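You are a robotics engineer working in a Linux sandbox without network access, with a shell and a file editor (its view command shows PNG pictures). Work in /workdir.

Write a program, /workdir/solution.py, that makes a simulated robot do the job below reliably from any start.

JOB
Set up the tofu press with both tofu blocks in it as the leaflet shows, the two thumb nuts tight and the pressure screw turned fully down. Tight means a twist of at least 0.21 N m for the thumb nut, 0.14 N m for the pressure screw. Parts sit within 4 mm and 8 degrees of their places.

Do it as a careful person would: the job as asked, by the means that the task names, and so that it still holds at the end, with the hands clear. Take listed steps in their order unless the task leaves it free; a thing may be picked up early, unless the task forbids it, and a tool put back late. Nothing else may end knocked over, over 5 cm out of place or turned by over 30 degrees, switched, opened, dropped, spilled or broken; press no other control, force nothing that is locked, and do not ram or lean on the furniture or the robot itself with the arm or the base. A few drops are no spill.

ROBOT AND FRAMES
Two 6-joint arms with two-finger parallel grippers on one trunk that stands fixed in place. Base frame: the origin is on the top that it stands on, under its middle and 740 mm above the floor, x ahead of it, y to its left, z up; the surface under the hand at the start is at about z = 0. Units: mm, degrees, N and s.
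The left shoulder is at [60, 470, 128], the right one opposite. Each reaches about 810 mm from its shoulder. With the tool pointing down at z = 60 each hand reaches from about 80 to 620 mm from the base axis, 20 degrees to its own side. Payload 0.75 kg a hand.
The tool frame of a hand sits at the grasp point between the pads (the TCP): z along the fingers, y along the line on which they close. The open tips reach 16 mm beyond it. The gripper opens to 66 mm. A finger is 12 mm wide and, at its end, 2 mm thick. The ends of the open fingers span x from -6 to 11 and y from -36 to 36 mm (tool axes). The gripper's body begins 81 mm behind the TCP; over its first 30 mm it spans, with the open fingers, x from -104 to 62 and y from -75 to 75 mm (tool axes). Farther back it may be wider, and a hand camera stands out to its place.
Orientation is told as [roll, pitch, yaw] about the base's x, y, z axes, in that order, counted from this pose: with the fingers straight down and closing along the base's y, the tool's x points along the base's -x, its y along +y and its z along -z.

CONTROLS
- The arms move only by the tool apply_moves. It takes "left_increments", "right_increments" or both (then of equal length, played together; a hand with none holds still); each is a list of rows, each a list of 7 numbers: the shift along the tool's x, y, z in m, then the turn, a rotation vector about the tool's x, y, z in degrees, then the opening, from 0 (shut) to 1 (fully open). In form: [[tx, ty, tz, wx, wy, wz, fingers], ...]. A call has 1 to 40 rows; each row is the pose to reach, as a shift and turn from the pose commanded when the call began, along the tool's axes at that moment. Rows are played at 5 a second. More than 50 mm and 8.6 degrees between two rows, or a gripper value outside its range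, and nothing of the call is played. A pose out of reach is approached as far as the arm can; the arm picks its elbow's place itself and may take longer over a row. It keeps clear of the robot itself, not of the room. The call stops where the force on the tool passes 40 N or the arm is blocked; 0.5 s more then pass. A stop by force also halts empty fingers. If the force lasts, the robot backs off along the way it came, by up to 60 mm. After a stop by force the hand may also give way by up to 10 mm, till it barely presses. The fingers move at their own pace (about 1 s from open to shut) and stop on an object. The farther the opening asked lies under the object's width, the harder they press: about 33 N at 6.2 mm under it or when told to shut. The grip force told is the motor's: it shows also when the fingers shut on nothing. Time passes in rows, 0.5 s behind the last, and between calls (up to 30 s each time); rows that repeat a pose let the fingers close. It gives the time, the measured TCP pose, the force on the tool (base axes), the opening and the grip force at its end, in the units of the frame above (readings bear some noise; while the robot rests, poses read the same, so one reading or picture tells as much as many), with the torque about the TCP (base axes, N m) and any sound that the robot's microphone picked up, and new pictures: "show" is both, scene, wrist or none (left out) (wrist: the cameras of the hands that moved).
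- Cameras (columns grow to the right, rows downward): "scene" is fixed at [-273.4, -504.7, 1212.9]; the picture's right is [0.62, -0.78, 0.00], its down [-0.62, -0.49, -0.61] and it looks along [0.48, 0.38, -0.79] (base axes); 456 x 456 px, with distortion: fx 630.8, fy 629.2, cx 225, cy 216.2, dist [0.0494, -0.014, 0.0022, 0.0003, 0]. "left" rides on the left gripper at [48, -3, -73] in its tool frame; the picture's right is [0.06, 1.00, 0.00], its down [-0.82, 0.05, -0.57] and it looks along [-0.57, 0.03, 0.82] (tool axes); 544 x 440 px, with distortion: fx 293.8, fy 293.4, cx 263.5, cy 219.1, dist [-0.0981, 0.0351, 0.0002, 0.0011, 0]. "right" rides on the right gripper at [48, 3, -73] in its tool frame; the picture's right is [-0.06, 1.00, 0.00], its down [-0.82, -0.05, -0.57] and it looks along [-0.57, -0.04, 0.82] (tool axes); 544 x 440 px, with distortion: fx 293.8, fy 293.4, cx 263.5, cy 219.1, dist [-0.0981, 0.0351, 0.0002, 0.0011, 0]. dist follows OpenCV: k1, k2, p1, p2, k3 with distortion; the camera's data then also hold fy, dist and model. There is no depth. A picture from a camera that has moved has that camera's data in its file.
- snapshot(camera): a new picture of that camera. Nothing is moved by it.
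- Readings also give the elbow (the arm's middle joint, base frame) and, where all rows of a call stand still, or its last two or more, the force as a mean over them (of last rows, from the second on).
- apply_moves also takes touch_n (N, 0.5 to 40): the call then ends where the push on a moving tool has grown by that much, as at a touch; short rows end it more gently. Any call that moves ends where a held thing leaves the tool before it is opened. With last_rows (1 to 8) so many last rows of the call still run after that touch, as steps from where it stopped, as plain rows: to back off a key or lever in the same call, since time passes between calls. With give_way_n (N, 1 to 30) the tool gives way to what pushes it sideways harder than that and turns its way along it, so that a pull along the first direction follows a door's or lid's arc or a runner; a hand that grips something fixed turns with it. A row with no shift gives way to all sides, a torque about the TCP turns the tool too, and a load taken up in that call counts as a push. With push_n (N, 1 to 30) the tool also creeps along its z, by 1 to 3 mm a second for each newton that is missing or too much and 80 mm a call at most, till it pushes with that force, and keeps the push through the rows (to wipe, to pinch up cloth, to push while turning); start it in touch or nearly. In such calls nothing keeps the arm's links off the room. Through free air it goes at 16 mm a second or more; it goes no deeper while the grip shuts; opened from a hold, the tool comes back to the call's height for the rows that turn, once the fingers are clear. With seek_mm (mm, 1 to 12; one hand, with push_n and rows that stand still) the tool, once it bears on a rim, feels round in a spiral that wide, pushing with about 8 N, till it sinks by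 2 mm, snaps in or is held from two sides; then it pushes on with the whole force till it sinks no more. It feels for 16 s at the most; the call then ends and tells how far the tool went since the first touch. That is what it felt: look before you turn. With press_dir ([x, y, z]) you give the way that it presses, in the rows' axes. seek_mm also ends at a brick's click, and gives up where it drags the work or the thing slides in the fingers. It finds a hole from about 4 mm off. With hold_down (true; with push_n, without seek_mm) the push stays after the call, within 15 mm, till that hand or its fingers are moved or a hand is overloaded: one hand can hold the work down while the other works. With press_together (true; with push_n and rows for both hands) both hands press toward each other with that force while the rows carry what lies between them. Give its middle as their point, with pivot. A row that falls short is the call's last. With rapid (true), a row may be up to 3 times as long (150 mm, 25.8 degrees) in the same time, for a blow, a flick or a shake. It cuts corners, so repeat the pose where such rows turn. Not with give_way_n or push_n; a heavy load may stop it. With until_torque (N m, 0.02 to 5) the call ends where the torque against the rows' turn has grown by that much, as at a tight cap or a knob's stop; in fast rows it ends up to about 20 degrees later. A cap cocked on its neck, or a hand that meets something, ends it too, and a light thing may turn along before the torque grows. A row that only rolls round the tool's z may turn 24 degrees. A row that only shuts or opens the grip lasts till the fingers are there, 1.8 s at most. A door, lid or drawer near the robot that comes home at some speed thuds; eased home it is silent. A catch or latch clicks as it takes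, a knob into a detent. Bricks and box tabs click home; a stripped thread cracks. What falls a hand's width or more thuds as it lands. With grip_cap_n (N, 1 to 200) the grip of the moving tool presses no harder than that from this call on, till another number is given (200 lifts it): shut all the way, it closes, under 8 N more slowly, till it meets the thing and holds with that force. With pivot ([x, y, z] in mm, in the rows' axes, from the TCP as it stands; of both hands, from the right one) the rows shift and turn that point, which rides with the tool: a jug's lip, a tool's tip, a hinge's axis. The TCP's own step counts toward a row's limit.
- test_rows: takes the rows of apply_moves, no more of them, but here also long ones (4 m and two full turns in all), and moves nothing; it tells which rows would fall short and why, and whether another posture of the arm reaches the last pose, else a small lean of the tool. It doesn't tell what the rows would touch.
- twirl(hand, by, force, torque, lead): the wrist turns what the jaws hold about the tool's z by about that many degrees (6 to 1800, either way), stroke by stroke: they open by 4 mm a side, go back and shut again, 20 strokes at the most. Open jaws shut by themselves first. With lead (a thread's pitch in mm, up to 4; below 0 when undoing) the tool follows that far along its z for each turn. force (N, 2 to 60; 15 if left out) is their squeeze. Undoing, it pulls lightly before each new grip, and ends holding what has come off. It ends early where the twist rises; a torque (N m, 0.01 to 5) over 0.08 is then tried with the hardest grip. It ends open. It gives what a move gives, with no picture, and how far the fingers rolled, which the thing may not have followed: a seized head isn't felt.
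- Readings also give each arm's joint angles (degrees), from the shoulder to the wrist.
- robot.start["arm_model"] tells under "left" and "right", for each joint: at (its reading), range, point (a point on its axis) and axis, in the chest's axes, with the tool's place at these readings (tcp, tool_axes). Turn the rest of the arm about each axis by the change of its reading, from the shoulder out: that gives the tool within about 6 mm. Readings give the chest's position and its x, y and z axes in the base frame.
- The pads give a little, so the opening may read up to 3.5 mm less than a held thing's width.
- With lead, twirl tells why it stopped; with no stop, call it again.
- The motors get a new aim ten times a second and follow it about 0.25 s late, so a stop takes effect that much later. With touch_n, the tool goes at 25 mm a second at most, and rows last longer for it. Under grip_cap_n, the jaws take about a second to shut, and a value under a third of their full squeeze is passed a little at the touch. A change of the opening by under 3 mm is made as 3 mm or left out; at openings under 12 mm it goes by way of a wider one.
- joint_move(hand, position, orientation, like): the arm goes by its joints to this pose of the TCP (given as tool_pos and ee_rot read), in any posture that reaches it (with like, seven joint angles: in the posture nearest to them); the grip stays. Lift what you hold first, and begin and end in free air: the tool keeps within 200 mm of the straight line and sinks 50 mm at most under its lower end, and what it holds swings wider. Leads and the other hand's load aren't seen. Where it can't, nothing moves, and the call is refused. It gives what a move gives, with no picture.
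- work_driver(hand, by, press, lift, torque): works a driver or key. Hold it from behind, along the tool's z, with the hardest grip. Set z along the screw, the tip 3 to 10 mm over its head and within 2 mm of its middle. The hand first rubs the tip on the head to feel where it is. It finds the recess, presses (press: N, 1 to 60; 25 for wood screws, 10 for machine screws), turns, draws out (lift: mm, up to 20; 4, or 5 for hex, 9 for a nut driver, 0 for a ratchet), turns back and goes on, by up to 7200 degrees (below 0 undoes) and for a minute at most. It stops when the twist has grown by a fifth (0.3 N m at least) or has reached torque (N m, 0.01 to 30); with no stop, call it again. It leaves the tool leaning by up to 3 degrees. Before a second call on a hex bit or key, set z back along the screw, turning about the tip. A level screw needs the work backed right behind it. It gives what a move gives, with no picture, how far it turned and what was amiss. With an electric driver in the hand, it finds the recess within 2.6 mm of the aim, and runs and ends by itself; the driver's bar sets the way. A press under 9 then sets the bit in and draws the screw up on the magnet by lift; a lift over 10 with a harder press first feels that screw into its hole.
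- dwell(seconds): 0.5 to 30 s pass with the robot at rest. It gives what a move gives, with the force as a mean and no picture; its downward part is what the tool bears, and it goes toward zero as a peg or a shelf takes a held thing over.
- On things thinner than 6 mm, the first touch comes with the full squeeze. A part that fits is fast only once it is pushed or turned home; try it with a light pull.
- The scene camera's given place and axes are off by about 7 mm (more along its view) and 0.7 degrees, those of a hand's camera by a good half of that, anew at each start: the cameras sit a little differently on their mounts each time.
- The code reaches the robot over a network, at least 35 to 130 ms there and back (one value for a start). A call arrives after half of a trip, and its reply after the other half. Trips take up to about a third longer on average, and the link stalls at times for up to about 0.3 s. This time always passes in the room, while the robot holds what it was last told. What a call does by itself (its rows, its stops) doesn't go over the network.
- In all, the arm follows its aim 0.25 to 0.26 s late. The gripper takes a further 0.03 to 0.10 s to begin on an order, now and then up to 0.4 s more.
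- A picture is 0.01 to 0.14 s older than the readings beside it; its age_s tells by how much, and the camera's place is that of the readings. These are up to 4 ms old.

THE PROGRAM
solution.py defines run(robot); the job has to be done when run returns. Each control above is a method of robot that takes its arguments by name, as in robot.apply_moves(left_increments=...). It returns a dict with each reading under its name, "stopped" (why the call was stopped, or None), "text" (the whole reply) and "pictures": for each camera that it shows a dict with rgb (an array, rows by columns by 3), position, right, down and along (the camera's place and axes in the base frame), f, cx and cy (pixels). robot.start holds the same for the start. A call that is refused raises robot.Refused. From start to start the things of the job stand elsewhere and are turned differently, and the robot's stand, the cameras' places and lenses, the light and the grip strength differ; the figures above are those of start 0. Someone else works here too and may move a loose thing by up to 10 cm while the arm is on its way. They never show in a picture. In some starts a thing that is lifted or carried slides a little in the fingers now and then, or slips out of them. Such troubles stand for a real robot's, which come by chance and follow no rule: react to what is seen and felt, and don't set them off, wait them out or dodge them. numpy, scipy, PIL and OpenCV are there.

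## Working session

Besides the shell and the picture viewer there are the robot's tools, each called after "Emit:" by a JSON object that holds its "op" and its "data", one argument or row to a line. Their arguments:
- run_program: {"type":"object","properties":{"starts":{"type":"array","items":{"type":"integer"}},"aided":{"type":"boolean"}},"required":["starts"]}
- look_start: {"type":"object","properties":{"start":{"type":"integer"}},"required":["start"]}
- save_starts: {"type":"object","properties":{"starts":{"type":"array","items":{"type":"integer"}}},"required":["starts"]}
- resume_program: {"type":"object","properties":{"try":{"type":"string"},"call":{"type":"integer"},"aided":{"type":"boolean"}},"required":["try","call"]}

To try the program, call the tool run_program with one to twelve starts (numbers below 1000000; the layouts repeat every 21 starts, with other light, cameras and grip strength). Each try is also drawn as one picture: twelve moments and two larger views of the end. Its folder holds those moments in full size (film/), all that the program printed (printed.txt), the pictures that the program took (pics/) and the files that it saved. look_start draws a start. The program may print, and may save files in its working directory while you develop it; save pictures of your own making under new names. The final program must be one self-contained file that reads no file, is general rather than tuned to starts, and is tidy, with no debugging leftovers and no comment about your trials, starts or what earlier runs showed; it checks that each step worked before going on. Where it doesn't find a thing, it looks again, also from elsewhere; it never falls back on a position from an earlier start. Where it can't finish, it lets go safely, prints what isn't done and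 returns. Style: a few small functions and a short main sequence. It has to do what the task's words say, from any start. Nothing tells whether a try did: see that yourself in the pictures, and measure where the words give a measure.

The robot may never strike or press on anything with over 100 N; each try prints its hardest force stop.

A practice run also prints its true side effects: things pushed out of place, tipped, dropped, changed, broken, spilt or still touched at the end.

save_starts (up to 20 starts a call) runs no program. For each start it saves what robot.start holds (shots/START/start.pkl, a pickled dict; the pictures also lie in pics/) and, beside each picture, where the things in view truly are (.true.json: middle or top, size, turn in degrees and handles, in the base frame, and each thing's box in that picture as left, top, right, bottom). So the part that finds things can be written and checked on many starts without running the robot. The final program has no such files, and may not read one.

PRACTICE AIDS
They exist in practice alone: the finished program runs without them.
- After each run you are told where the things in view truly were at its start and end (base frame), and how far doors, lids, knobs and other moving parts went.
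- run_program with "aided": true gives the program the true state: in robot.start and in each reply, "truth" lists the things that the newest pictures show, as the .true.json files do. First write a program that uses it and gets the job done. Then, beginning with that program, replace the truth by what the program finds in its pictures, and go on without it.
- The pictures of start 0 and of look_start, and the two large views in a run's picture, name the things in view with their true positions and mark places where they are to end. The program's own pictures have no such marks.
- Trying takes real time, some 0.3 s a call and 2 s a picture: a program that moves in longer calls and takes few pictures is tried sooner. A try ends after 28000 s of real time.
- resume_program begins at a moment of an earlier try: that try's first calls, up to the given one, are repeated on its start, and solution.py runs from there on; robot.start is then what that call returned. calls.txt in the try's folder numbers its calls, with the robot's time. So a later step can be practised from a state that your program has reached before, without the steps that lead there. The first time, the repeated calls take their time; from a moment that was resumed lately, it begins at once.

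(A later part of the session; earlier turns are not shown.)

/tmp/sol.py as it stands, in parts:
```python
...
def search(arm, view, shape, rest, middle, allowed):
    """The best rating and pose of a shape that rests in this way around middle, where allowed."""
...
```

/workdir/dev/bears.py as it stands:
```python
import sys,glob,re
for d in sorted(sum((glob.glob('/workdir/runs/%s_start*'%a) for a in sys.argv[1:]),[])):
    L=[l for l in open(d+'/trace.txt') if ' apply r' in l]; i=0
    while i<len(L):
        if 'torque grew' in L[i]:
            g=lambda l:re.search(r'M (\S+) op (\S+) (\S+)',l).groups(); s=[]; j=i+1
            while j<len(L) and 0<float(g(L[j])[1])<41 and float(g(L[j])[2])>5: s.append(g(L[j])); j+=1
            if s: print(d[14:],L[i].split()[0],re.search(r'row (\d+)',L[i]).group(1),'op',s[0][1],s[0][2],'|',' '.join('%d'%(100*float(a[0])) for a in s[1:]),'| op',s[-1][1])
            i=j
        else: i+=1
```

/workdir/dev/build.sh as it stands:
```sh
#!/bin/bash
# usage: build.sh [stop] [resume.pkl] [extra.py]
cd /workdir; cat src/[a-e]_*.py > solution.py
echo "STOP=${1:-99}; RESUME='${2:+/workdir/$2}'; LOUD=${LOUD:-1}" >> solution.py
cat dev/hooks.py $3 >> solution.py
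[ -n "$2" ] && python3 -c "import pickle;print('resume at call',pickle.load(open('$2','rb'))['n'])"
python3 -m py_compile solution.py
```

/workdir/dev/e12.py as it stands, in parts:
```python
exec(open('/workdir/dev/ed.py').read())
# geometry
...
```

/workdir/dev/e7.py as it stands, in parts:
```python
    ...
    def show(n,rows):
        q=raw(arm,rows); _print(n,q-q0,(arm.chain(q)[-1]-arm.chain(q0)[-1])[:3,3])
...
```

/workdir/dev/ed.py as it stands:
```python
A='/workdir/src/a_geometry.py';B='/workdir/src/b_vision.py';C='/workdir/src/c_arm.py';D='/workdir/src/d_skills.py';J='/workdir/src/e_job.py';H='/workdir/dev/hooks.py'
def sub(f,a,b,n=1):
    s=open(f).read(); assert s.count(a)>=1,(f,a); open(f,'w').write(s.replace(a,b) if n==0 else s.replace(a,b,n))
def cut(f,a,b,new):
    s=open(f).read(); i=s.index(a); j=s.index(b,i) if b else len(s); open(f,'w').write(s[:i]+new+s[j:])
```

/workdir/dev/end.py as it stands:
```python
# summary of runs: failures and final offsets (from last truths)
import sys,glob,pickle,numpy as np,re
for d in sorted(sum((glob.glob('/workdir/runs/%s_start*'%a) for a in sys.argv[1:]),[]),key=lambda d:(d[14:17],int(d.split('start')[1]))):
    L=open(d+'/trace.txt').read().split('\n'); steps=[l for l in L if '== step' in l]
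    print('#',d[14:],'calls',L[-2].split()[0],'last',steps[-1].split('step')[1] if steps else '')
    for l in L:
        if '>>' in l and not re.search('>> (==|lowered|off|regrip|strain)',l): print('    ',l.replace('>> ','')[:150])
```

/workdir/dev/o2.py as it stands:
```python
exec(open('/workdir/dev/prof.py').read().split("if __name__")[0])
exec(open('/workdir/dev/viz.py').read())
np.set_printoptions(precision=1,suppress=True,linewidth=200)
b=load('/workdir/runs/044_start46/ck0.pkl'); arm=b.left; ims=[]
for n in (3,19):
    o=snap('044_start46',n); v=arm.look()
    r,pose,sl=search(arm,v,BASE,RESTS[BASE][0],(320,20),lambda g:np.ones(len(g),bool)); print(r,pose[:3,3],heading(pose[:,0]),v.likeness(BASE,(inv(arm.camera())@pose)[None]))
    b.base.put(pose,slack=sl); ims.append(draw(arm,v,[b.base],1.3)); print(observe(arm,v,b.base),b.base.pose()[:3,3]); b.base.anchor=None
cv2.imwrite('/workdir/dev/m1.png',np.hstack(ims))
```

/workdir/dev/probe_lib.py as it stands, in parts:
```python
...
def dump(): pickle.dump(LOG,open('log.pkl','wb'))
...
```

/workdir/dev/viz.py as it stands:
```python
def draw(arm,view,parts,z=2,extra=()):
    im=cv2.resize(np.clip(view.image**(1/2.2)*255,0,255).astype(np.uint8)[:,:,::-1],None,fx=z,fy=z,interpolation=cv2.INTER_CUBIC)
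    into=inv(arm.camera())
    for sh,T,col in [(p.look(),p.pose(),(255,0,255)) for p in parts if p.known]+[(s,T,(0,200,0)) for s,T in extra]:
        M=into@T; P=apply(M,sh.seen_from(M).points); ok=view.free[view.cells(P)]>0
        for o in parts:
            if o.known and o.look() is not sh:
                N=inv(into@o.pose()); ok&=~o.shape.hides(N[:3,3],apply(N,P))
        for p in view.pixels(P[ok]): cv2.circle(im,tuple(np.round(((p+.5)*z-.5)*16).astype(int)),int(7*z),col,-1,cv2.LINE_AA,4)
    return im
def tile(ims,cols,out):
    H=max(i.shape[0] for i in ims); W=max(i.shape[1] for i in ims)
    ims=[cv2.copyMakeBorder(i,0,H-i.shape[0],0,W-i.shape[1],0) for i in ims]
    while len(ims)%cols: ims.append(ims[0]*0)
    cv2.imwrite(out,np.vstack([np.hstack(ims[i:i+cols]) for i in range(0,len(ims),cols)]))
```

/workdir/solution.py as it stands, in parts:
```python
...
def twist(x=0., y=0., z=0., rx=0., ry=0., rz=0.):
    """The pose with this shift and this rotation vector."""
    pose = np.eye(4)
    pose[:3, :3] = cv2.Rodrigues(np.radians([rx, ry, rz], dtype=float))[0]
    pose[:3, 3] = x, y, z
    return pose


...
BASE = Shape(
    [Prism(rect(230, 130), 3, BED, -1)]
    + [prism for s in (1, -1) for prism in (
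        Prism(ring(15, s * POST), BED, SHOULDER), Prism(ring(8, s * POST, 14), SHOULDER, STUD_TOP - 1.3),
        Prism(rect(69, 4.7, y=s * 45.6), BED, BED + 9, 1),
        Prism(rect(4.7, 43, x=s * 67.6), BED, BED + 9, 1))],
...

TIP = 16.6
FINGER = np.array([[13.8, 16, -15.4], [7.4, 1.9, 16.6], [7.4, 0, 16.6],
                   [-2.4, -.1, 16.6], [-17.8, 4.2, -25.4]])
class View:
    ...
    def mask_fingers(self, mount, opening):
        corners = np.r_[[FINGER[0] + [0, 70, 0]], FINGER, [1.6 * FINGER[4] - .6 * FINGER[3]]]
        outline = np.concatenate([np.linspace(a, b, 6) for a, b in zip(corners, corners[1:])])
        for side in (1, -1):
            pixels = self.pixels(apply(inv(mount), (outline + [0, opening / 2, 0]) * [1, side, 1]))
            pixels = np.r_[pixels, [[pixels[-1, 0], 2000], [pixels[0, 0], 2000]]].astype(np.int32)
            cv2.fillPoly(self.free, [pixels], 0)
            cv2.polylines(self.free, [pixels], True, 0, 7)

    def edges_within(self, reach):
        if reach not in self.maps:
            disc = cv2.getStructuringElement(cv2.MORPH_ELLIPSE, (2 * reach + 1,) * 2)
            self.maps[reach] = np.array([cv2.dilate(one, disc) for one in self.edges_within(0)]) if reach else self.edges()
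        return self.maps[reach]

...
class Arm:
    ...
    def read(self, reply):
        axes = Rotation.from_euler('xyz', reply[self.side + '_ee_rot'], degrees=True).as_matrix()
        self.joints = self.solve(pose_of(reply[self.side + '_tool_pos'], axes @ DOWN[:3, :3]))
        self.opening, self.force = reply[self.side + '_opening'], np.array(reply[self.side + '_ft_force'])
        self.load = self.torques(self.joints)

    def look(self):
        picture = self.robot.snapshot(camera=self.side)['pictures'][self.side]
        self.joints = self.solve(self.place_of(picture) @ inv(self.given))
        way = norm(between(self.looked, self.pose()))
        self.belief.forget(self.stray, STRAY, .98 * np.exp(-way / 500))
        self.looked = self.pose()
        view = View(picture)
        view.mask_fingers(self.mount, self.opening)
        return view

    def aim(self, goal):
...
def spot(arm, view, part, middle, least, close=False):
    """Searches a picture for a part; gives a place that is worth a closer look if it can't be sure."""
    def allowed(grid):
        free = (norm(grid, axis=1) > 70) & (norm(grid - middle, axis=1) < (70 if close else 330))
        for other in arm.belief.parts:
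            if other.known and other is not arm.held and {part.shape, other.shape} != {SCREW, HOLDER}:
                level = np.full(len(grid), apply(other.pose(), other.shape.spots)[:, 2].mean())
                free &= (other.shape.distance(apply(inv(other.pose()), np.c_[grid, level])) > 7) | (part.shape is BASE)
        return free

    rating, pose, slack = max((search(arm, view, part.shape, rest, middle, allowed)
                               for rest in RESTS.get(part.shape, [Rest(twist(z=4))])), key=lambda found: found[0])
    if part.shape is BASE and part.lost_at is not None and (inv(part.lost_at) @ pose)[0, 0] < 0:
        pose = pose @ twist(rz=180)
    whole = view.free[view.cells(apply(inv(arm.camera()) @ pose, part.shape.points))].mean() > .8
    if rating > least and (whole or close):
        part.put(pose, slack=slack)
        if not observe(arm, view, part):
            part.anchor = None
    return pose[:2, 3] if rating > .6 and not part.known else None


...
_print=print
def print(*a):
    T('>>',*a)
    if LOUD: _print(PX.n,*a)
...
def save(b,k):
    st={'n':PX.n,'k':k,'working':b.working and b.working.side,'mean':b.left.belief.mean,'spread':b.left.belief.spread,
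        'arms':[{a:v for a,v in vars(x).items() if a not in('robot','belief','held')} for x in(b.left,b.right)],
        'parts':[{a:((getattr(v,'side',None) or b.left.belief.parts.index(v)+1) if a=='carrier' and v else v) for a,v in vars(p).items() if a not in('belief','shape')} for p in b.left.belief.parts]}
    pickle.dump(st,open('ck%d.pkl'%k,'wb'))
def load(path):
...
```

```bash
cd /workdir && python3 - <<'E'
exec(open('/workdir/dev/ed.py').read())
sub(B,"""            cv2.polylines(self.free, [pixels], True, 0, 7)
""","""            cv2.polylines(self.free, [pixels], True, 0, 7)

    def balance_colour(self):
        \"\"\"Takes out the cast that the masked fingers show.\"\"\"
        red, green, blue = np.median(self.logs[self.free == 0], 0)
        self.logs -= np.clip(.8 * (np.array([red, green, blue]) - green - FINGER_TINT), -.1, .1)
""")
sub(B,"TIP = 16.6\n","TIP, FINGER_TINT = 16.6, (.09, 0, -.18)\n")
sub(C,"        view.mask_fingers(self.mount, self.opening)\n","        view.mask_fingers(self.mount, self.opening)\n        view.balance_colour()\n")
sub(D,"""    if part.shape is BASE and part.lost_at is not None and (inv(part.lost_at) @ pose)[0, 0] < 0:
        pose = pose @ twist(rz=180)
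""","""    if part.shape is BASE:  # Nothing else looks like it, and it is first seen with the arm's errors unknown.
        rating += .14
        if part.lost_at is not None and (inv(part.lost_at) @ pose)[0, 0] < 0:
            pose = pose @ twist(rz=180)
""")
sub(H,"    pickle.dump(st,open('ck%d.pkl'%k,'wb'))","    try: pickle.dump(st,open('ck%d.pkl'%k,'wb'))\n    except Exception as e: _print('ck',e)")
E
python3 dev/o2.py; LOUD=0 dev/build.sh; python3 - <<'E'
# does a checkpoint with the new attributes pickle?
import re
s=open('/workdir/solution.py').read()
print(re.findall(r"if a not in\(.*?\)",s))
E
```

```text
0.6825730431061063 [325.1  21.6   1.3] 117.00039944441376 [0.7]
True [328.6  14.5   1.3]
0.81371268661912 [334.9  14.4  -0.4] 117.68177839896335 [0.9]
True [333.4  13.4  -0.3]
["if a not in('robot','belief','held','hold')", "if a not in('belief','shape')"]
```

Emit:
{"op": "run_program", "data": {
  "starts": [42,46,26,90,70,30,94,74,34,14],
  "aided": true
}}

```text
start 42: the program ran to its end; ended at 1898 s after 1402 calls; force stops 0; side effects: none; picture: runs/045_start42/film.png
truly, at the start (base frame, mm): tofu press base middle [290.0, 47.0, 71.0], turned -14.0 degrees; drip pan middle [257.0, 359.0, 14.0], turned 81.0 degrees; tofu mold middle [366.0, 327.0, 35.0], turned -90.0 degrees; tofu block middle [461.0, 372.0, 24.0], turned -90.0 degrees; tofu block middle [471.0, 295.0, 24.0], turned -139.0 degrees; pressing plate middle [263.0, -250.0, 19.0], turned -90.0 degrees; cross bar middle [333.0, -250.0, 12.0], turned -90.0 degrees; nylon washer middle [431.0, -180.0, 15.0], turned -90.0 degrees; nylon washer middle [431.0, -240.0, 15.0], turned -90.0 degrees; thumb nut middle [497.0, -170.0, 12.0], turned 57.0 degrees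; thumb nut middle [385.0, -218.0, 12.0], turned 11.0 degrees; pressure screw middle [513.0, -337.0, 24.0], turned 29.0 degrees; blue prep tray middle [358.0, 317.0, 6.0], turned -90.0 degrees; beige prep tray middle [366.0, -250.0, 15.0], turned -90.0 degrees; tofu press leaflet middle [641.0, -15.0, 133.0], turned -91.0 degrees
truly, at the end (base frame, mm): tofu press base middle [244.0, -25.0, 71.0], turned -9.0 degrees; drip pan middle [243.0, -26.0, 32.0], turned 171.0 degrees; tofu mold middle [245.0, -26.0, 57.0], turned -9.0 degrees; tofu block middle [271.0, -30.0, 54.0], turned 170.0 degrees; tofu block middle [220.0, -22.0, 54.0], turned -10.0 degrees; pressing plate middle [245.0, -25.0, 89.0], turned -9.0 degrees; cross bar middle [244.0, -25.0, 120.0], turned 170.0 degrees; nylon washer middle [334.0, -40.0, 130.0], turned -17.0 degrees; nylon washer middle [153.0, -10.0, 130.0], turned -21.0 degrees; thumb nut middle [153.0, -10.0, 140.0], turned 16.0 degrees; thumb nut middle [334.0, -40.0, 140.0], turned 52.0 degrees; pressure screw middle [521.0, 83.0, 14.0], turned -145.0 degrees; napkin middle [322.0, 564.0, 17.0], its own corners [[263.0, 627.0, 1.0], [244.0, 487.0, 1.0], [401.0, 498.0, 1.0], [384.0, 644.0, 1.0]], 25% lying open; blue prep tray middle [358.0, 317.0, 6.0], turned -90.0 degrees; beige prep tray middle [366.0, -250.0, 15.0], turned -90.0 degrees
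last step 11 pressure screw calls 1402

start 46: the program ran to its end; ended at 1601 s after 750 calls; force stops 5, the hardest at 40 N; side effects: none; picture: runs/045_start46/film.png
truly, at the start (base frame, mm): tofu press base middle [324.0, 9.0, 71.0], turned -61.0 degrees; drip pan middle [221.0, 310.0, 14.0], turned -90.0 degrees; tofu mold middle [324.0, 310.0, 35.0], turned -90.0 degrees; tofu block middle [419.0, 355.0, 24.0], turned -90.0 degrees; tofu block middle [418.0, 226.0, 24.0], turned -29.0 degrees; pressing plate middle [213.0, -300.0, 19.0], turned -90.0 degrees; cross bar middle [283.0, -300.0, 12.0], turned -90.0 degrees; nylon washer middle [381.0, -230.0, 15.0], turned -90.0 degrees; nylon washer middle [381.0, -290.0, 15.0], turned -90.0 degrees; thumb nut middle [341.0, -397.0, 12.0], turned 34.0 degrees; thumb nut middle [433.0, -253.0, 12.0], turned -44.0 degrees; pressure screw middle [437.0, -358.0, 24.0], turned 73.0 degrees; beige prep tray middle [316.0, -300.0, 15.0], turned -90.0 degrees; tofu press leaflet middle [587.0, 45.0, 133.0], turned -90.0 degrees; blue prep tray middle [316.0, 300.0, 6.0], turned -90.0 degrees
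truly, at the end (base frame, mm): tofu press base middle [234.0, -25.0, 71.0], turned -9.0 degrees; drip pan middle [234.0, -25.0, 32.0], turned -9.0 degrees; tofu mold middle [236.0, -26.0, 57.0], turned -9.0 degrees; tofu block middle [211.0, -21.0, 54.0], turned -9.0 degrees; tofu block middle [262.0, -29.0, 54.0], turned 170.0 degrees; pressing plate middle [236.0, -25.0, 89.0], turned -9.0 degrees; cross bar middle [234.0, -24.0, 120.0], turned 171.0 degrees; nylon washer middle [325.0, -39.0, 130.0], turned -15.0 degrees; nylon washer middle [144.0, -10.0, 130.0], turned -25.0 degrees; thumb nut middle [144.0, -10.0, 140.0], turned 90.0 degrees; thumb nut middle [325.0, -39.0, 140.0], turned -67.0 degrees; pressure screw middle [208.0, -307.0, 18.0], turned 43.0 degrees; napkin middle [272.0, 514.0, 17.0], its own corners [[213.0, 577.0, 1.0], [194.0, 437.0, 1.0], [351.0, 448.0, 1.0], [334.0, 594.0, 1.0]], 25% lying open; blue prep tray middle [316.0, 300.0, 6.0], turned -90.0 degrees; beige prep tray middle [316.0, -300.0, 15.0], turned -90.0 degrees; chopstick cup middle [286.0, 798.0, 50.0], turned -90.0 degrees
last step 11 pressure screw calls 750

start 26: the program ran to its end; ended at 1536 s after 1110 calls; force stops 0; side effects: none; picture: runs/045_start26/film.png
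truly, at the start (base frame, mm): tofu press base middle [340.0, 13.0, 71.0], turned 3.0 degrees; drip pan middle [271.0, 360.0, 14.0], turned -90.0 degrees; tofu mold middle [374.0, 360.0, 35.0], turned -90.0 degrees; tofu block middle [476.0, 360.0, 24.0], turned 60.0 degrees; tofu block middle [478.0, 277.0, 24.0], turned -178.0 degrees; pressing plate middle [257.0, -237.0, 19.0], turned -94.0 degrees; cross bar middle [326.0, -242.0, 12.0], turned -94.0 degrees; nylon washer middle [429.0, -180.0, 15.0], turned -94.0 degrees; nylon washer middle [425.0, -240.0, 15.0], turned -94.0 degrees; thumb nut middle [485.0, -326.0, 12.0], turned 56.0 degrees; thumb nut middle [478.0, -244.0, 12.0], turned -94.0 degrees; pressure screw middle [264.0, -133.0, 24.0], turned 29.0 degrees; beige prep tray middle [359.0, -245.0, 15.0], turned -94.0 degrees; tofu press leaflet middle [649.0, 54.0, 133.0], turned -89.0 degrees; blue prep tray middle [366.0, 350.0, 6.0], turned -90.0 degrees
truly, at the end (base frame, mm): tofu press base middle [241.0, -31.0, 71.0], turned -8.0 degrees; drip pan middle [241.0, -31.0, 32.0], turned -8.0 degrees; tofu mold middle [241.0, -32.0, 57.0], turned -8.0 degrees; tofu block middle [266.0, -35.0, 54.0], turned -8.0 degrees; tofu block middle [216.0, -28.0, 54.0], turned 172.0 degrees; pressing plate middle [241.0, -32.0, 89.0], turned -8.0 degrees; cross bar middle [241.0, -31.0, 120.0], turned 172.0 degrees; thumb nut middle [150.0, -18.0, 140.0], turned 114.0 degrees; thumb nut middle [332.0, -44.0, 140.0], turned -135.0 degrees; pressure screw middle [241.0, -31.0, 133.0], turned -136.0 degrees; blue prep tray middle [366.0, 350.0, 6.0], turned -90.0 degrees; napkin middle [322.0, 564.0, 17.0], its own corners [[263.0, 627.0, 1.0], [244.0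, 487.0, 1.0], [401.0, 498.0, 1.0], [384.0, 644.0, 1.0]], 25% lying open; beige prep tray middle [359.0, -245.0, 15.0], turned -94.0 degrees
last step 11 pressure screw calls 1110

start 90: the program ran to its end; ended at 1337 s after 681 calls; force stops 0; side effects: none; picture: runs/045_start90/film.png
truly, at the start (base frame, mm): tofu press base middle [330.0, -4.0, 71.0], turned -20.0 degrees; drip pan middle [271.0, 360.0, 14.0], turned -90.0 degrees; tofu mold middle [374.0, 360.0, 35.0], turned -90.0 degrees; tofu block middle [455.0, 370.0, 24.0], turned 9.0 degrees; tofu block middle [476.0, 277.0, 24.0], turned -105.0 degrees; pressing plate middle [258.0, -254.0, 19.0], turned -87.0 degrees; cross bar middle [328.0, -251.0, 12.0], turned -87.0 degrees; nylon washer middle [423.0, -177.0, 15.0], turned -87.0 degrees; nylon washer middle [425.0, -237.0, 15.0], turned -87.0 degrees; thumb nut middle [475.0, -175.0, 12.0], turned -87.0 degrees; thumb nut middle [469.0, -254.0, 12.0], turned 92.0 degrees; pressure screw middle [563.0, -227.0, 14.0], turned 137.0 degrees; beige prep tray middle [361.0, -250.0, 15.0], turned -87.0 degrees; tofu press leaflet middle [636.0, 63.0, 133.0], turned -90.0 degrees; blue prep tray middle [366.0, 350.0, 6.0], turned -90.0 degrees
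truly, at the end (base frame, mm): tofu press base middle [246.0, -22.0, 71.0], turned -8.0 degrees; drip pan middle [246.0, -23.0, 32.0], turned -9.0 degrees; tofu mold middle [246.0, -23.0, 57.0], turned -9.0 degrees; tofu block middle [221.0, -19.0, 54.0], turned -9.0 degrees; tofu block middle [272.0, -27.0, 54.0], turned 171.0 degrees; pressing plate middle [246.0, -23.0, 89.0], turned -8.0 degrees; cross bar middle [246.0, -22.0, 120.0], turned 172.0 degrees; thumb nut middle [155.0, -9.0, 140.0], turned -94.0 degrees; thumb nut middle [338.0, -36.0, 140.0], turned 61.0 degrees; pressure screw middle [563.0, -227.0, 14.0], turned 137.0 degrees; blue prep tray middle [366.0, 350.0, 6.0], turned -90.0 degrees; napkin middle [322.0, 564.0, 17.0], its own corners [[263.0, 627.0, 1.0], [244.0, 487.0, 1.0], [401.0, 498.0, 1.0], [384.0, 644.0, 1.0]], 25% lying open; beige prep tray middle [361.0, -250.0, 15.0], turned -88.0 degrees
last step 11 pressure screw calls 681

start 70: the program ran to its end; ended at 1410 s after 1005 calls; force stops 0; side effects: none; picture: runs/045_start70/film.png
truly, at the start (base frame, mm): tofu press base middle [382.0, 43.0, 71.0], turned -174.0 degrees; drip pan middle [247.0, 294.0, 14.0], turned -94.0 degrees; tofu mold middle [349.0, 287.0, 35.0], turned -94.0 degrees; tofu block middle [432.0, 325.0, 24.0], turned -103.0 degrees; tofu block middle [441.0, 237.0, 24.0], turned -94.0 degrees; pressing plate middle [256.0, -310.0, 19.0], turned -91.0 degrees; cross bar middle [326.0, -311.0, 12.0], turned -91.0 degrees; nylon washer middle [425.0, -243.0, 15.0], turned -91.0 degrees; nylon washer middle [424.0, -303.0, 15.0], turned -91.0 degrees; thumb nut middle [494.0, -380.0, 12.0], turned 142.0 degrees; thumb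 nut middle [280.0, -209.0, 12.0], turned -1.0 degrees; pressure screw middle [379.0, -248.0, 24.0], turned -3.0 degrees; blue prep tray middle [341.0, 278.0, 6.0], turned -94.0 degrees; beige prep tray middle [359.0, -312.0, 15.0], turned -91.0 degrees; tofu press leaflet middle [633.0, 134.0, 133.0], turned -93.0 degrees; napkin middle [322.0, 514.0, 17.0], its own corners [[263.0, 577.0, 1.0], [244.0, 437.0, 1.0], [401.0, 448.0, 1.0], [384.0, 594.0, 1.0]], 25% lying open
truly, at the end (base frame, mm): tofu press base middle [243.0, -25.0, 71.0], turned 174.0 degrees; drip pan middle [243.0, -26.0, 32.0], turned -6.0 degrees; tofu mold middle [242.0, -27.0, 57.0], turned -6.0 degrees; tofu block middle [269.0, -28.0, 54.0], turned 174.0 degrees; tofu block middle [216.0, -24.0, 54.0], turned -6.0 degrees; pressing plate middle [242.0, -27.0, 89.0], turned -6.0 degrees; cross bar middle [244.0, -25.0, 120.0], turned 174.0 degrees; nylon washer middle [152.0, -16.0, 130.0], turned -7.0 degrees; thumb nut middle [152.0, -15.0, 140.0], turned 158.0 degrees; thumb nut middle [335.0, -35.0, 140.0], turned 39.0 degrees; pressure screw middle [244.0, -25.0, 133.0], turned -146.0 degrees; napkin middle [322.0, 514.0, 17.0], its own corners [[263.0, 577.0, 1.0], [244.0, 437.0, 1.0], [401.0, 448.0, 1.0], [384.0, 594.0, 1.0]], 25% lying open; beige prep tray middle [357.0, -307.0, 15.0], turned -90.0 degrees; blue prep tray middle [341.0, 278.0, 6.0], turned -94.0 degrees
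last step 11 pressure screw calls 1005

start 30: the program ran to its end; ended at 1354 s after 875 calls; force stops 0; side effects: none; picture: runs/045_start30/film.png
truly, at the start (base frame, mm): tofu press base middle [309.0, -8.0, 71.0], turned -119.0 degrees; drip pan middle [245.0, 270.0, 14.0], turned -89.0 degrees; tofu mold middle [348.0, 271.0, 35.0], turned -89.0 degrees; tofu block middle [442.0, 335.0, 24.0], turned 55.0 degrees; tofu block middle [401.0, 173.0, 24.0], turned -88.0 degrees; pressing plate middle [261.0, -335.0, 19.0], turned -88.0 degrees; cross bar middle [331.0, -332.0, 12.0], turned -88.0 degrees; nylon washer middle [426.0, -259.0, 15.0], turned -88.0 degrees; nylon washer middle [428.0, -319.0, 15.0], turned -88.0 degrees; thumb nut middle [479.0, -257.0, 12.0], turned -88.0 degrees; thumb nut middle [488.0, -367.0, 12.0], turned 164.0 degrees; pressure screw middle [268.0, -249.0, 18.0], turned -70.0 degrees; beige prep tray middle [364.0, -331.0, 15.0], turned -88.0 degrees; blue prep tray middle [340.0, 261.0, 6.0], turned -89.0 degrees; tofu press leaflet middle [642.0, -2.0, 133.0], turned -91.0 degrees
truly, at the end (base frame, mm): tofu press base middle [237.0, -27.0, 71.0], turned 171.0 degrees; drip pan middle [238.0, -26.0, 32.0], turned -9.0 degrees; tofu mold middle [238.0, -26.0, 57.0], turned -10.0 degrees; tofu block middle [211.0, -22.0, 54.0], turned 171.0 degrees; tofu block middle [263.0, -29.0, 54.0], turned 170.0 degrees; pressing plate middle [237.0, -26.0, 89.0], turned -10.0 degrees; cross bar middle [238.0, -27.0, 120.0], turned 171.0 degrees; nylon washer middle [147.0, -12.0, 130.0], turned -23.0 degrees; nylon washer middle [328.0, -42.0, 130.0], turned -1.0 degrees; thumb nut middle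 [328.0, -41.0, 140.0], turned -76.0 degrees; thumb nut middle [146.0, -12.0, 140.0], turned -137.0 degrees; pressure screw middle [238.0, -27.0, 133.0], turned -180.0 degrees; napkin middle [322.0, 514.0, 17.0], its own corners [[263.0, 577.0, 1.0], [244.0, 437.0, 1.0], [401.0, 448.0, 1.0], [384.0, 594.0, 1.0]], 25% lying open; beige prep tray middle [364.0, -331.0, 15.0], turned -88.0 degrees; blue prep tray middle [340.0, 261.0, 6.0], turned -89.0 degrees; bamboo peg middle [247.0, 775.0, 52.0], turned -90.0 degrees
last step 11 pressure screw calls 875

start 94: the program ran to its end; ended at 1921 s after 910 calls; force stops 0; side effects: none; picture: runs/045_start94/film.png
truly, at the start (base frame, mm): tofu press base middle [323.0, 48.0, 71.0], turned 174.0 degrees; drip pan middle [253.0, 296.0, 14.0], turned -91.0 degrees; tofu mold middle [356.0, 295.0, 35.0], turned -91.0 degrees; tofu block middle [451.0, 339.0, 24.0], turned -91.0 degrees; tofu block middle [437.0, 259.0, 24.0], turned -6.0 degrees; pressing plate middle [256.0, -295.0, 19.0], turned -93.0 degrees; cross bar middle [326.0, -298.0, 12.0], turned -93.0 degrees; nylon washer middle [427.0, -233.0, 15.0], turned -93.0 degrees; nylon washer middle [424.0, -293.0, 15.0], turned -93.0 degrees; thumb nut middle [475.0, -289.0, 12.0], turned -9.0 degrees; thumb nut middle [378.0, -309.0, 12.0], turned 117.0 degrees; pressure screw middle [424.0, -422.0, 30.0], turned 109.0 degrees; beige prep tray middle [359.0, -300.0, 15.0], turned -93.0 degrees; blue prep tray middle [348.0, 285.0, 6.0], turned -91.0 degrees; tofu press leaflet middle [640.0, 23.0, 133.0], turned -88.0 degrees; napkin middle [322.0, 514.0, 17.0], its own corners [[263.0, 577.0, 1.0], [244.0, 437.0, 1.0], [401.0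, 448.0, 1.0], [384.0, 594.0, 1.0]], 25% lying open
truly, at the end (base frame, mm): tofu press base middle [253.0, -26.0, 71.0], turned 173.0 degrees; drip pan middle [254.0, -26.0, 32.0], turned -6.0 degrees; tofu mold middle [254.0, -27.0, 57.0], turned -7.0 degrees; tofu block middle [228.0, -23.0, 54.0], turned -6.0 degrees; tofu block middle [280.0, -29.0, 54.0], turned 173.0 degrees; pressing plate middle [253.0, -27.0, 89.0], turned -7.0 degrees; cross bar middle [253.0, -26.0, 120.0], turned 173.0 degrees; thumb nut middle [162.0, -15.0, 140.0], turned -33.0 degrees; thumb nut middle [345.0, -36.0, 140.0], turned -137.0 degrees; pressure screw middle [253.0, -26.0, 133.0], turned -154.0 degrees; napkin middle [322.0, 514.0, 17.0], its own corners [[263.0, 577.0, 1.0], [244.0, 437.0, 1.0], [401.0, 448.0, 1.0], [384.0, 594.0, 1.0]], 25% lying open; blue prep tray middle [348.0, 285.0, 6.0], turned -91.0 degrees; beige prep tray middle [359.0, -300.0, 15.0], turned -93.0 degrees; bamboo peg middle [247.0, 775.0, 52.0], turned -90.0 degrees; bamboo peg middle [203.0, 775.0, 52.0], turned -90.0 degrees; bamboo peg middle [159.0, 775.0, 52.0], turned -90.0 degrees
last step 11 pressure screw calls 910

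start 74: the program ran to its end; ended at 361 s after 253 calls; force stops 0; side effects: none; picture: runs/045_start74/film.png
truly, at the start (base frame, mm): tofu press base middle [341.0, -15.0, 71.0], turned -40.0 degrees; drip pan middle [261.0, 309.0, 14.0], turned -94.0 degrees; tofu mold middle [364.0, 302.0, 35.0], turned -94.0 degrees; tofu block middle [481.0, 349.0, 24.0], turned 179.0 degrees; tofu block middle [455.0, 250.0, 24.0], turned -94.0 degrees; pressing plate middle [263.0, -300.0, 19.0], turned -90.0 degrees; cross bar middle [343.0, -293.0, 12.0], turned -88.0 degrees; nylon washer middle [431.0, -230.0, 15.0], turned -90.0 degrees; nylon washer middle [431.0, -290.0, 15.0], turned -90.0 degrees; thumb nut middle [230.0, -392.0, 12.0], turned -138.0 degrees; thumb nut middle [494.0, -400.0, 12.0], turned -51.0 degrees; pressure screw middle [404.0, -358.0, 33.0], turned -124.0 degrees; beige prep tray middle [366.0, -300.0, 15.0], turned -90.0 degrees; blue prep tray middle [355.0, 292.0, 6.0], turned -94.0 degrees; tofu press leaflet middle [643.0, -32.0, 133.0], turned -89.0 degrees
truly, at the end (base frame, mm): tofu press base middle [228.0, -20.0, 71.0], turned -2.0 degrees; drip pan middle [229.0, -21.0, 32.0], turned -2.0 degrees; tofu mold middle [232.0, -25.0, 57.0], turned -2.0 degrees; tofu block middle [258.0, -25.0, 54.0], turned 178.0 degrees; tofu block middle [206.0, -23.0, 54.0], turned -2.0 degrees; pressing plate middle [263.0, -300.0, 19.0], turned -90.0 degrees; cross bar middle [343.0, -293.0, 12.0], turned -88.0 degrees; nylon washer middle [431.0, -230.0, 15.0], turned -90.0 degrees; nylon washer middle [431.0, -290.0, 15.0], turned -90.0 degrees; thumb nut middle [230.0, -392.0, 12.0], turned -138.0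 degrees; thumb nut middle [494.0, -400.0, 12.0], turned -51.0 degrees; pressure screw middle [404.0, -358.0, 33.0], turned -124.0 degrees; napkin middle [322.0, 514.0, 17.0], its own corners [[263.0, 577.0, 1.0], [244.0, 437.0, 1.0], [401.0, 448.0, 1.0], [384.0, 594.0, 1.0]], 25% lying open; beige prep tray middle [366.0, -300.0, 15.0], turned -90.0 degrees; blue prep tray middle [355.0, 292.0, 6.0], turned -94.0 degrees; bamboo peg middle [247.0, 775.0, 52.0], turned -90.0 degrees
last step 4 second tofu block calls 253

start 34: the program ran to its end; ended at 1872 s after 947 calls; force stops 1, the hardest at 46 N; side effects: none; picture: runs/045_start34/film.png
truly, at the start (base frame, mm): tofu press base middle [251.0, -7.0, 71.0], turned 46.0 degrees; drip pan middle [200.0, 284.0, 14.0], turned -91.0 degrees; tofu mold middle [303.0, 283.0, 35.0], turned -91.0 degrees; tofu block middle [398.0, 326.0, 24.0], turned -91.0 degrees; tofu block middle [408.0, 247.0, 24.0], turned 50.0 degrees; pressing plate middle [213.0, -300.0, 19.0], turned -90.0 degrees; cross bar middle [283.0, -300.0, 12.0], turned -90.0 degrees; nylon washer middle [381.0, -230.0, 15.0], turned -90.0 degrees; nylon washer middle [381.0, -290.0, 15.0], turned -90.0 degrees; thumb nut middle [430.0, -211.0, 12.0], turned 94.0 degrees; thumb nut middle [433.0, -383.0, 12.0], turned 66.0 degrees; beige prep tray middle [316.0, -300.0, 15.0], turned -90.0 degrees; blue prep tray middle [295.0, 273.0, 6.0], turned -91.0 degrees; tofu press leaflet middle [586.0, 0.0, 133.0], turned -90.0 degrees
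truly, at the end (base frame, mm): tofu press base middle [225.0, -22.0, 71.0], turned -4.0 degrees; drip pan middle [225.0, -22.0, 32.0], turned -4.0 degrees; tofu mold middle [225.0, -22.0, 57.0], turned -4.0 degrees; tofu block middle [200.0, -20.0, 54.0], turned -4.0 degrees; tofu block middle [251.0, -22.0, 54.0], turned -4.0 degrees; pressing plate middle [225.0, -21.0, 89.0], turned -4.0 degrees; cross bar middle [226.0, -23.0, 120.0], turned 176.0 degrees; nylon washer middle [133.0, -16.0, 130.0], turned -24.0 degrees; nylon washer middle [317.0, -28.0, 130.0], turned -4.0 degrees; thumb nut middle [317.0, -28.0, 140.0], turned 115.0 degrees; thumb nut middle [133.0, -16.0, 140.0], turned 141.0 degrees; pressure screw middle [226.0, -23.0, 133.0], turned -133.0 degrees; napkin middle [272.0, 514.0, 17.0], its own corners [[213.0, 577.0, 1.0], [194.0, 437.0, 1.0], [351.0, 448.0, 1.0], [334.0, 594.0, 1.0]], 25% lying open; beige prep tray middle [316.0, -300.0, 15.0], turned -90.0 degrees; blue prep tray middle [295.0, 273.0, 6.0], turned -91.0 degrees; bamboo peg middle [197.0, 775.0, 52.0], turned -90.0 degrees
last step 11 pressure screw calls 947

start 14: the program ran to its end; ended at 1385 s after 866 calls; force stops 0; side effects: none; picture: runs/045_start14/film.png
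truly, at the start (base frame, mm): tofu press base middle [311.0, 70.0, 71.0], turned 7.0 degrees; drip pan middle [263.0, 312.0, 14.0], turned -92.0 degrees; tofu mold middle [366.0, 309.0, 35.0], turned -92.0 degrees; tofu block middle [462.0, 350.0, 24.0], turned -92.0 degrees; tofu block middle [466.0, 226.0, 24.0], turned 82.0 degrees; pressing plate middle [255.0, -335.0, 19.0], turned -104.0 degrees; cross bar middle [325.0, -300.0, 12.0], turned -87.0 degrees; nylon washer middle [419.0, -225.0, 15.0], turned -87.0 degrees; nylon washer middle [422.0, -284.0, 15.0], turned -87.0 degrees; thumb nut middle [375.0, -302.0, 12.0], turned 105.0 degrees; thumb nut middle [475.0, -282.0, 12.0], turned -87.0 degrees; pressure screw middle [271.0, -232.0, 18.0], turned -49.0 degrees; beige prep tray middle [358.0, -298.0, 15.0], turned -87.0 degrees; blue prep tray middle [357.0, 299.0, 6.0], turned -92.0 degrees; tofu press leaflet middle [640.0, -7.0, 133.0], turned -91.0 degrees
truly, at the end (base frame, mm): tofu press base middle [232.0, -24.0, 71.0], turned -4.0 degrees; drip pan middle [232.0, -24.0, 32.0], turned -4.0 degrees; tofu mold middle [232.0, -24.0, 57.0], turned -4.0 degrees; tofu block middle [206.0, -22.0, 54.0], turned -4.0 degrees; tofu block middle [258.0, -25.0, 54.0], turned -4.0 degrees; pressing plate middle [231.0, -24.0, 89.0], turned -4.0 degrees; cross bar middle [232.0, -23.0, 120.0], turned 176.0 degrees; nylon washer middle [323.0, -29.0, 130.0], turned 2.0 degrees; nylon washer middle [140.0, -17.0, 130.0], turned -20.0 degrees; thumb nut middle [324.0, -30.0, 140.0], turned 117.0 degrees; thumb nut middle [140.0, -18.0, 140.0], turned -84.0 degrees; pressure screw middle [232.0, -23.0, 133.0], turned -60.0 degrees; napkin middle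 [322.0, 514.0, 17.0], its own corners [[263.0, 577.0, 1.0], [244.0, 437.0, 1.0], [401.0, 448.0, 1.0], [384.0, 594.0, 1.0]], 25% lying open; blue prep tray middle [357.0, 299.0, 6.0], turned -92.0 degrees; beige prep tray middle [358.0, -298.0, 15.0], turned -87.0 degrees; bamboo peg middle [247.0, 775.0, 52.0], turned -90.0 degrees
last step 11 pressure screw calls 866
```

```bash
cd /workdir; python3 dev/end.py 045 | cut -c1-140; python3 dev/bears.py 045 >/dev/null; for d in runs/045*; do echo $d $(grep ">> strain" $d/trace.txt | awk '{print $1":"$4}'); done
```

```text
# 045_start14 calls 866 last  11 pressure screw
     58 drip pan: the drip pan is no longer there
     384 first nut: the right arm was stopped: stopped in row 5 (right hand): the held thing left the tool; the commanded pose is now the me
     824 pressure screw: the pressure screw does not sit right
# 045_start26 calls 1110 last  11 pressure screw
     711 first nut: the thumb nut does not get tight
# 045_start30 calls 875 last  11 pressure screw
     88 drip pan: the fingers shut to 0 mm on the drip pan
     535 first nut: the fingers could not get round the thumb nut
# 045_start34 calls 947 last  11 pressure screw
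     91 mold: the mold is no longer there
     726 pressure screw: the right arm was stopped: stopped in row 14 (right hand): the force on the tool passed its limit at 46 N (the read
# 045_start42 calls 1402 last  11 pressure screw
     62 drip pan: the fingers shut to 0 mm on the drip pan
     250 pressing plate: the right arm was stopped: stopped in row 5 (right hand): the held thing left the tool; the commanded pose is now t
     350 first washer: the washer is not seen in the fingers
     807 second nut: the fingers shut to 35 mm on the thumb nut
     1172 second nut: the thumb nut does not get tight
     1295 pressure screw: the pressure screw is not seen on its thread
     1320 pressure screw: the right arm has no way to reach there
     1345 pressure screw: the right arm has no way to reach there
     1370 pressure screw: the right arm has no way to reach there
     1395 pressure screw: the right arm has no way to reach there
# 045_start46 calls 750 last  11 pressure screw
     159 second tofu block: the tofu block is no longer there
     695 pressure screw: the right arm was stopped: stopped in row 14 (right hand): the force on the tool passed its limit at 40 N (the read
     707 pressure screw: the right arm was stopped: stopped in row 13 (right hand): the force on the tool passed its limit at 40 N (the read
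     719 pressure screw: the right arm was stopped: stopped in row 13 (right hand): the force on the tool passed its limit at 40 N (the read
     731 pressure screw: the right arm was stopped: stopped in row 15 (right hand): the force on the tool passed its limit at 40 N (the read
     743 pressure screw: the right arm was stopped: stopped in row 15 (right hand): the force on the tool passed its limit at 40 N (the read
# 045_start70 calls 1005 last  11 pressure screw
# 045_start74 calls 253 last  4 second tofu block
     205 second tofu block: the tofu block does not sit right
     216 second tofu block: the fingers could not get round the tofu block
     226 second tofu block: the fingers could not get round the tofu block
     236 second tofu block: the fingers could not get round the tofu block
     246 second tofu block: the fingers could not get round the tofu block
# 045_start90 calls 681 last  11 pressure screw
     639 pressure screw: the right arm refused to move: row 13 steps farther than a row can; nothing moved
     648 pressure screw: the right arm refused to move: row 13 steps farther than a row can; nothing moved
     657 pressure screw: the right arm refused to move: row 12 steps farther than a row can; nothing moved
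     666 pressure screw: the right arm refused to move: row 13 steps farther than a row can; nothing moved
     675 pressure screw: the right arm refused to move: row 12 steps farther than a row can; nothing moved
# 045_start94 calls 910 last  11 pressure screw
     85 mold: the mold is no longer there
     142 first tofu block: the left arm was stopped: stopped in row 6 (left hand): the held thing left the tool; the commanded pose is now t
runs/045_start14 528:0.35 671:0.36 820:0.68 858:0.69
runs/045_start26 502:0.07 534:0.2 552:0.15 570:0.15 588:0.14 604:0.14 622:0.18 641:0.15 659:0.17 675:0.13 691:0.19 710:0.15 750:0.25 769:0.18 787:0.26 804:0.29 958:0.38 1102:0.88
runs/045_start30 571:0.39 719:0.39 867:0.38
runs/045_start34 541:0.05 571:0.34 717:0.37 939:0.82
runs/045_start42 548:0.34 694:0.08 726:0.22 744:0.13 761:0.19 778:0.19 796:0.16 844:0.2 863:0.21 880:0.22 898:0.19 914:0.23 931:0.26 951:0.23 969:0.18 988:0.18 1006:0.21 1023:0.23 1041:0.19 1060:0.2 1081:0.21 1099:0.23 1116:0.26 1134:0.21 1153:0.24 1171:0.26 1209:0.27 1227:0.27
runs/045_start46 510:0.34 654:0.36
runs/045_start70 516:0.33 528:0.41 679:0.16 698:0.17 717:0.24 735:0.25 754:0.2 773:0.21 793:0.25 812:0.23 832:0.27 852:0.28 997:0.69
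runs/045_start74
runs/045_start90 487:0.35 628:0.34
runs/045_start94 524:0.35 664:0.35 902:0.7
```

```bash
cd /workdir && cat > dev/bears.py <<'E'
import sys,glob,re
for d in sorted(sum((glob.glob('/workdir/runs/%s'%(a if '_' in a else a+'_start*')) for a in sys.argv[1:]),[])):
    L=open(d+'/trace.txt').read().split('\n')
    for i,l in enumerate(L):
        if '>> strain' in l:
            j=i-1; s=[]
            while 'regrip' not in L[j]: s.append(re.search(r'M (\S+) op (\S+) (\S+)',L[j]).groups()); j-=1
            s=s[::-1]; op0=re.search(r'op (\S+) (\S+)',L[j-1]).groups()
            print(d[14:],l.split()[0],L[j].split('regrip')[1],*op0,'|',' '.join('%d'%(100*float(a[0])) for a in s),'| op',*[a[1] for a in s[1::3]],s[-1][1])
E
python3 dev/bears.py 045_start26 045_start70 045_start30 045_start14 045_start94 | cut -c1-200; python3 dev/bears.py 045_start42 | cut -c1-200 | head -9
```

```text
045_start14 528  [ 0.4 -0.4 -0.5] 27.4 33.2 | 38 44 | op 27.4 27.4
045_start14 671  [-0.   0.  -0.4] 28.9 32.5 | 28 35 37 42 45 | op 28.9 28.9 28.9
045_start14 820  [0.2 0.1 1.4] 38.1 33.0 | 21 28 28 27 28 31 30 34 77 | op 38.1 38.1 38.1 38.1
045_start14 858  [0.1 0.1 1. ] 38.5 32.6 | 26 35 78 | op 38.5 38.5
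045_start26 502  [-0.5  0.  -0. ] 28.6 32.3 | 16 15 12 9 -8 | op 28.4 27.5 27.5
045_start26 534  [-0.5  0.  -0.3] 28.8 32.0 | 28 24 21 16 9 8 | op 28.8 28.4 28.2
045_start26 552  [-0.5  0.   0. ] 28.8 31.7 | 23 24 16 20 9 6 -11 | op 28.8 28.2 27.5
045_start26 570  [-0.3  0.  -0.2] 28.8 32.2 | 24 21 17 16 8 5 -5 | op 28.6 28.2 27.3
045_start26 588  [-0.4 -0.1  0.1] 28.8 32.1 | 23 20 20 14 10 5 -6 | op 28.6 27.9 27.3
045_start26 604  [-0.4  0.  -0.2] 28.8 31.8 | 23 19 16 14 -6 | op 28.6 27.9 27.9
045_start26 622  [-0.3 -0.   0. ] 28.8 32.2 | 23 27 17 15 12 -7 | op 28.6 28.2 27.5
045_start26 641  [-0.4  0.  -0.1] 28.6 32.3 | 24 20 14 15 8 6 -18 | op 28.6 27.9 27.5
045_start26 659  [-0.3  0.  -0.1] 28.6 32.2 | 26 18 14 14 8 10 -8 | op 28.6 27.9 27.3
045_start26 675  [-0.4  0.  -0.2] 28.8 32.0 | 22 22 16 14 -8 | op 28.8 27.9 27.9
045_start26 691  [-0.4  0.   0.1] 28.8 32.3 | 28 22 20 15 -8 | op 28.8 28.2 28.2
045_start26 710  [-0.4  0.1 -0.1] 28.8 32.0 | 24 22 21 16 14 7 -16 | op 28.8 28.2 27.5
045_start26 750  [-0.5  0.1 -0.4] 28.8 31.7 | 34 28 23 21 19 14 14 7 | op 28.8 28.6 27.7 27.7
045_start26 769  [-0.4  0.  -0.1] 29.0 31.8 | 27 24 20 21 13 10 8 5 | op 28.8 28.6 27.7 27.7
045_start26 787  [-0.4  0.1 -0.3] 28.8 32.1 | 35 30 25 20 22 13 | op 28.8 28.4 28.4
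045_start26 804  [-0.4  0.1 -0.2] 29.0 31.5 | 38 20 26 27 22 21 15 | op 28.8 28.6 28.4
045_start26 958  [-0.6 -0.4  0.6] 28.4 32.1 | 12 7 -6 1 12 35 39 34 38 42 47 | op 27.9 27.1 26.8 26.8 26.8
045_start26 1102  [-0.1 -0.2  1.2] 38.3 31.8 | 36 37 97 | op 38.3 38.3
045_start30 571  [-0.2  0.3 -0. ] 28.4 32.9 | 12 -5 -1 7 16 24 36 48 | op 27.8 27.0 27.0 27.0
045_start30 719  [-0.4  0.1  0.2] 27.3 33.1 | 36 37 39 48 | op 27.3 27.3
045_start30 867  [0.1 0.  0.8] 38.3 32.8 | 34 36 33 34 47 | op 38.3 38.3 38.3
045_start70 516  [-0.5 -0.6  0.5] 28.8 32.4 | 33 35 36 42 38 41 37 32 28 28 25 19 | op 28.8 28.8 28.8 28.8 28.4
045_start70 528  [-0.6 -0.6  0.2] 28.4 31.7 | 50 | op 28.4
045_start70 679  [-0.6 -0.   1.2] 28.8 32.1 | 25 23 18 15 16 9 4 | op 28.8 28.0 27.6
045_start70 698  [-0.4 -0.1  1.3] 28.8 32.0 | 26 24 21 18 15 12 -4 | op 28.4 28.0 27.2
045_start70 717  [-0.3 -0.1  1.1] 28.8 31.6 | 33 28 24 27 20 14 13 -5 | op 28.8 28.0 27.2 27.2
045_start70 735  [-0.3 -0.1  1. ] 28.8 32.9 | 31 34 25 17 18 16 13 | op 28.8 28.4 28.0
045_start70 754  [-0.2 -0.1  1. ] 28.8 31.1 | 28 28 21 24 17 15 11 -16 | op 28.8 28.4 27.2 27.2
045_start70 773  [-0.2 -0.1  0.7] 28.8 32.1 | 28 30 24 22 21 14 17 9 | op 28.8 28.4 27.6 27.6
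045_start70 793  [-0.2 -0.1  0.9] 28.8 32.0 | 34 32 28 28 28 18 18 16 -1 | op 28.8 28.8 28.0 27.2
045_start70 812  [-0.2 -0.   0.6] 28.8 32.3 | 30 32 27 27 19 23 13 -4 | op 28.8 28.4 27.6 27.6
045_start70 832  [-0.2 -0.1  0.7] 28.8 31.6 | 34 36 34 28 22 22 19 11 | op 28.8 28.4 28.0 28.0
045_start70 852  [-0.2 -0.   0.7] 28.8 32.1 | 37 35 32 31 31 27 21 14 | op 28.8 28.8 28.0 28.0
045_start70 997  [ 0.  -0.2  1.6] 38.4 31.9 | 31 33 78 | op 38.4 38.4
045_start94 524  [-0.2  0.   0.3] 28.9 33.2 | 37 44 | op 29.1 29.1
045_start94 664  [-0.1  0.2  0.1] 28.6 32.9 | 44 | op 28.6
045_start94 902  [ 0.1 -0.   0.7] 38.5 32.8 | 36 36 35 79 | op 38.5 38.5
045_start42 548  [-0.1  0.6  0.4] 28.2 32.3 | 9 3 0 -8 18 37 38 43 | op 27.9 27.0 27.0 27.0
045_start42 694  [-0.4 -0.3  0.4] 28.5 33.1 | 17 9 6 -8 | op 28.2 27.6
045_start42 726  [-0.3 -0.4  0.6] 28.8 32.6 | 31 23 25 17 14 7 | op 28.8 28.5 28.2
045_start42 744  [-0.4 -0.3  0.4] 28.8 33.0 | 22 19 16 17 11 9 -10 | op 28.8 28.2 27.6
045_start42 761  [-0.3 -0.4  0.4] 28.8 33.4 | 28 21 17 18 13 9 2 | op 28.8 28.2 27.6
045_start42 778  [-0.1 -0.4  0.6] 28.8 32.8 | 28 23 22 11 15 3 | op 28.8 28.2 27.9
045_start42 796  [-0.2 -0.4  0.3] 28.8 33.0 | 25 21 14 12 9 4 | op 28.8 28.2 27.9
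045_start42 844  [-0.3 -0.4  0.2] 29.1 33.3 | 28 26 24 20 17 9 8 | op 28.8 28.5 27.9
045_start42 863  [-0.1 -0.5  0.4] 29.1 32.9 | 30 23 24 20 11 13 9 | op 28.8 28.5 27.9
```

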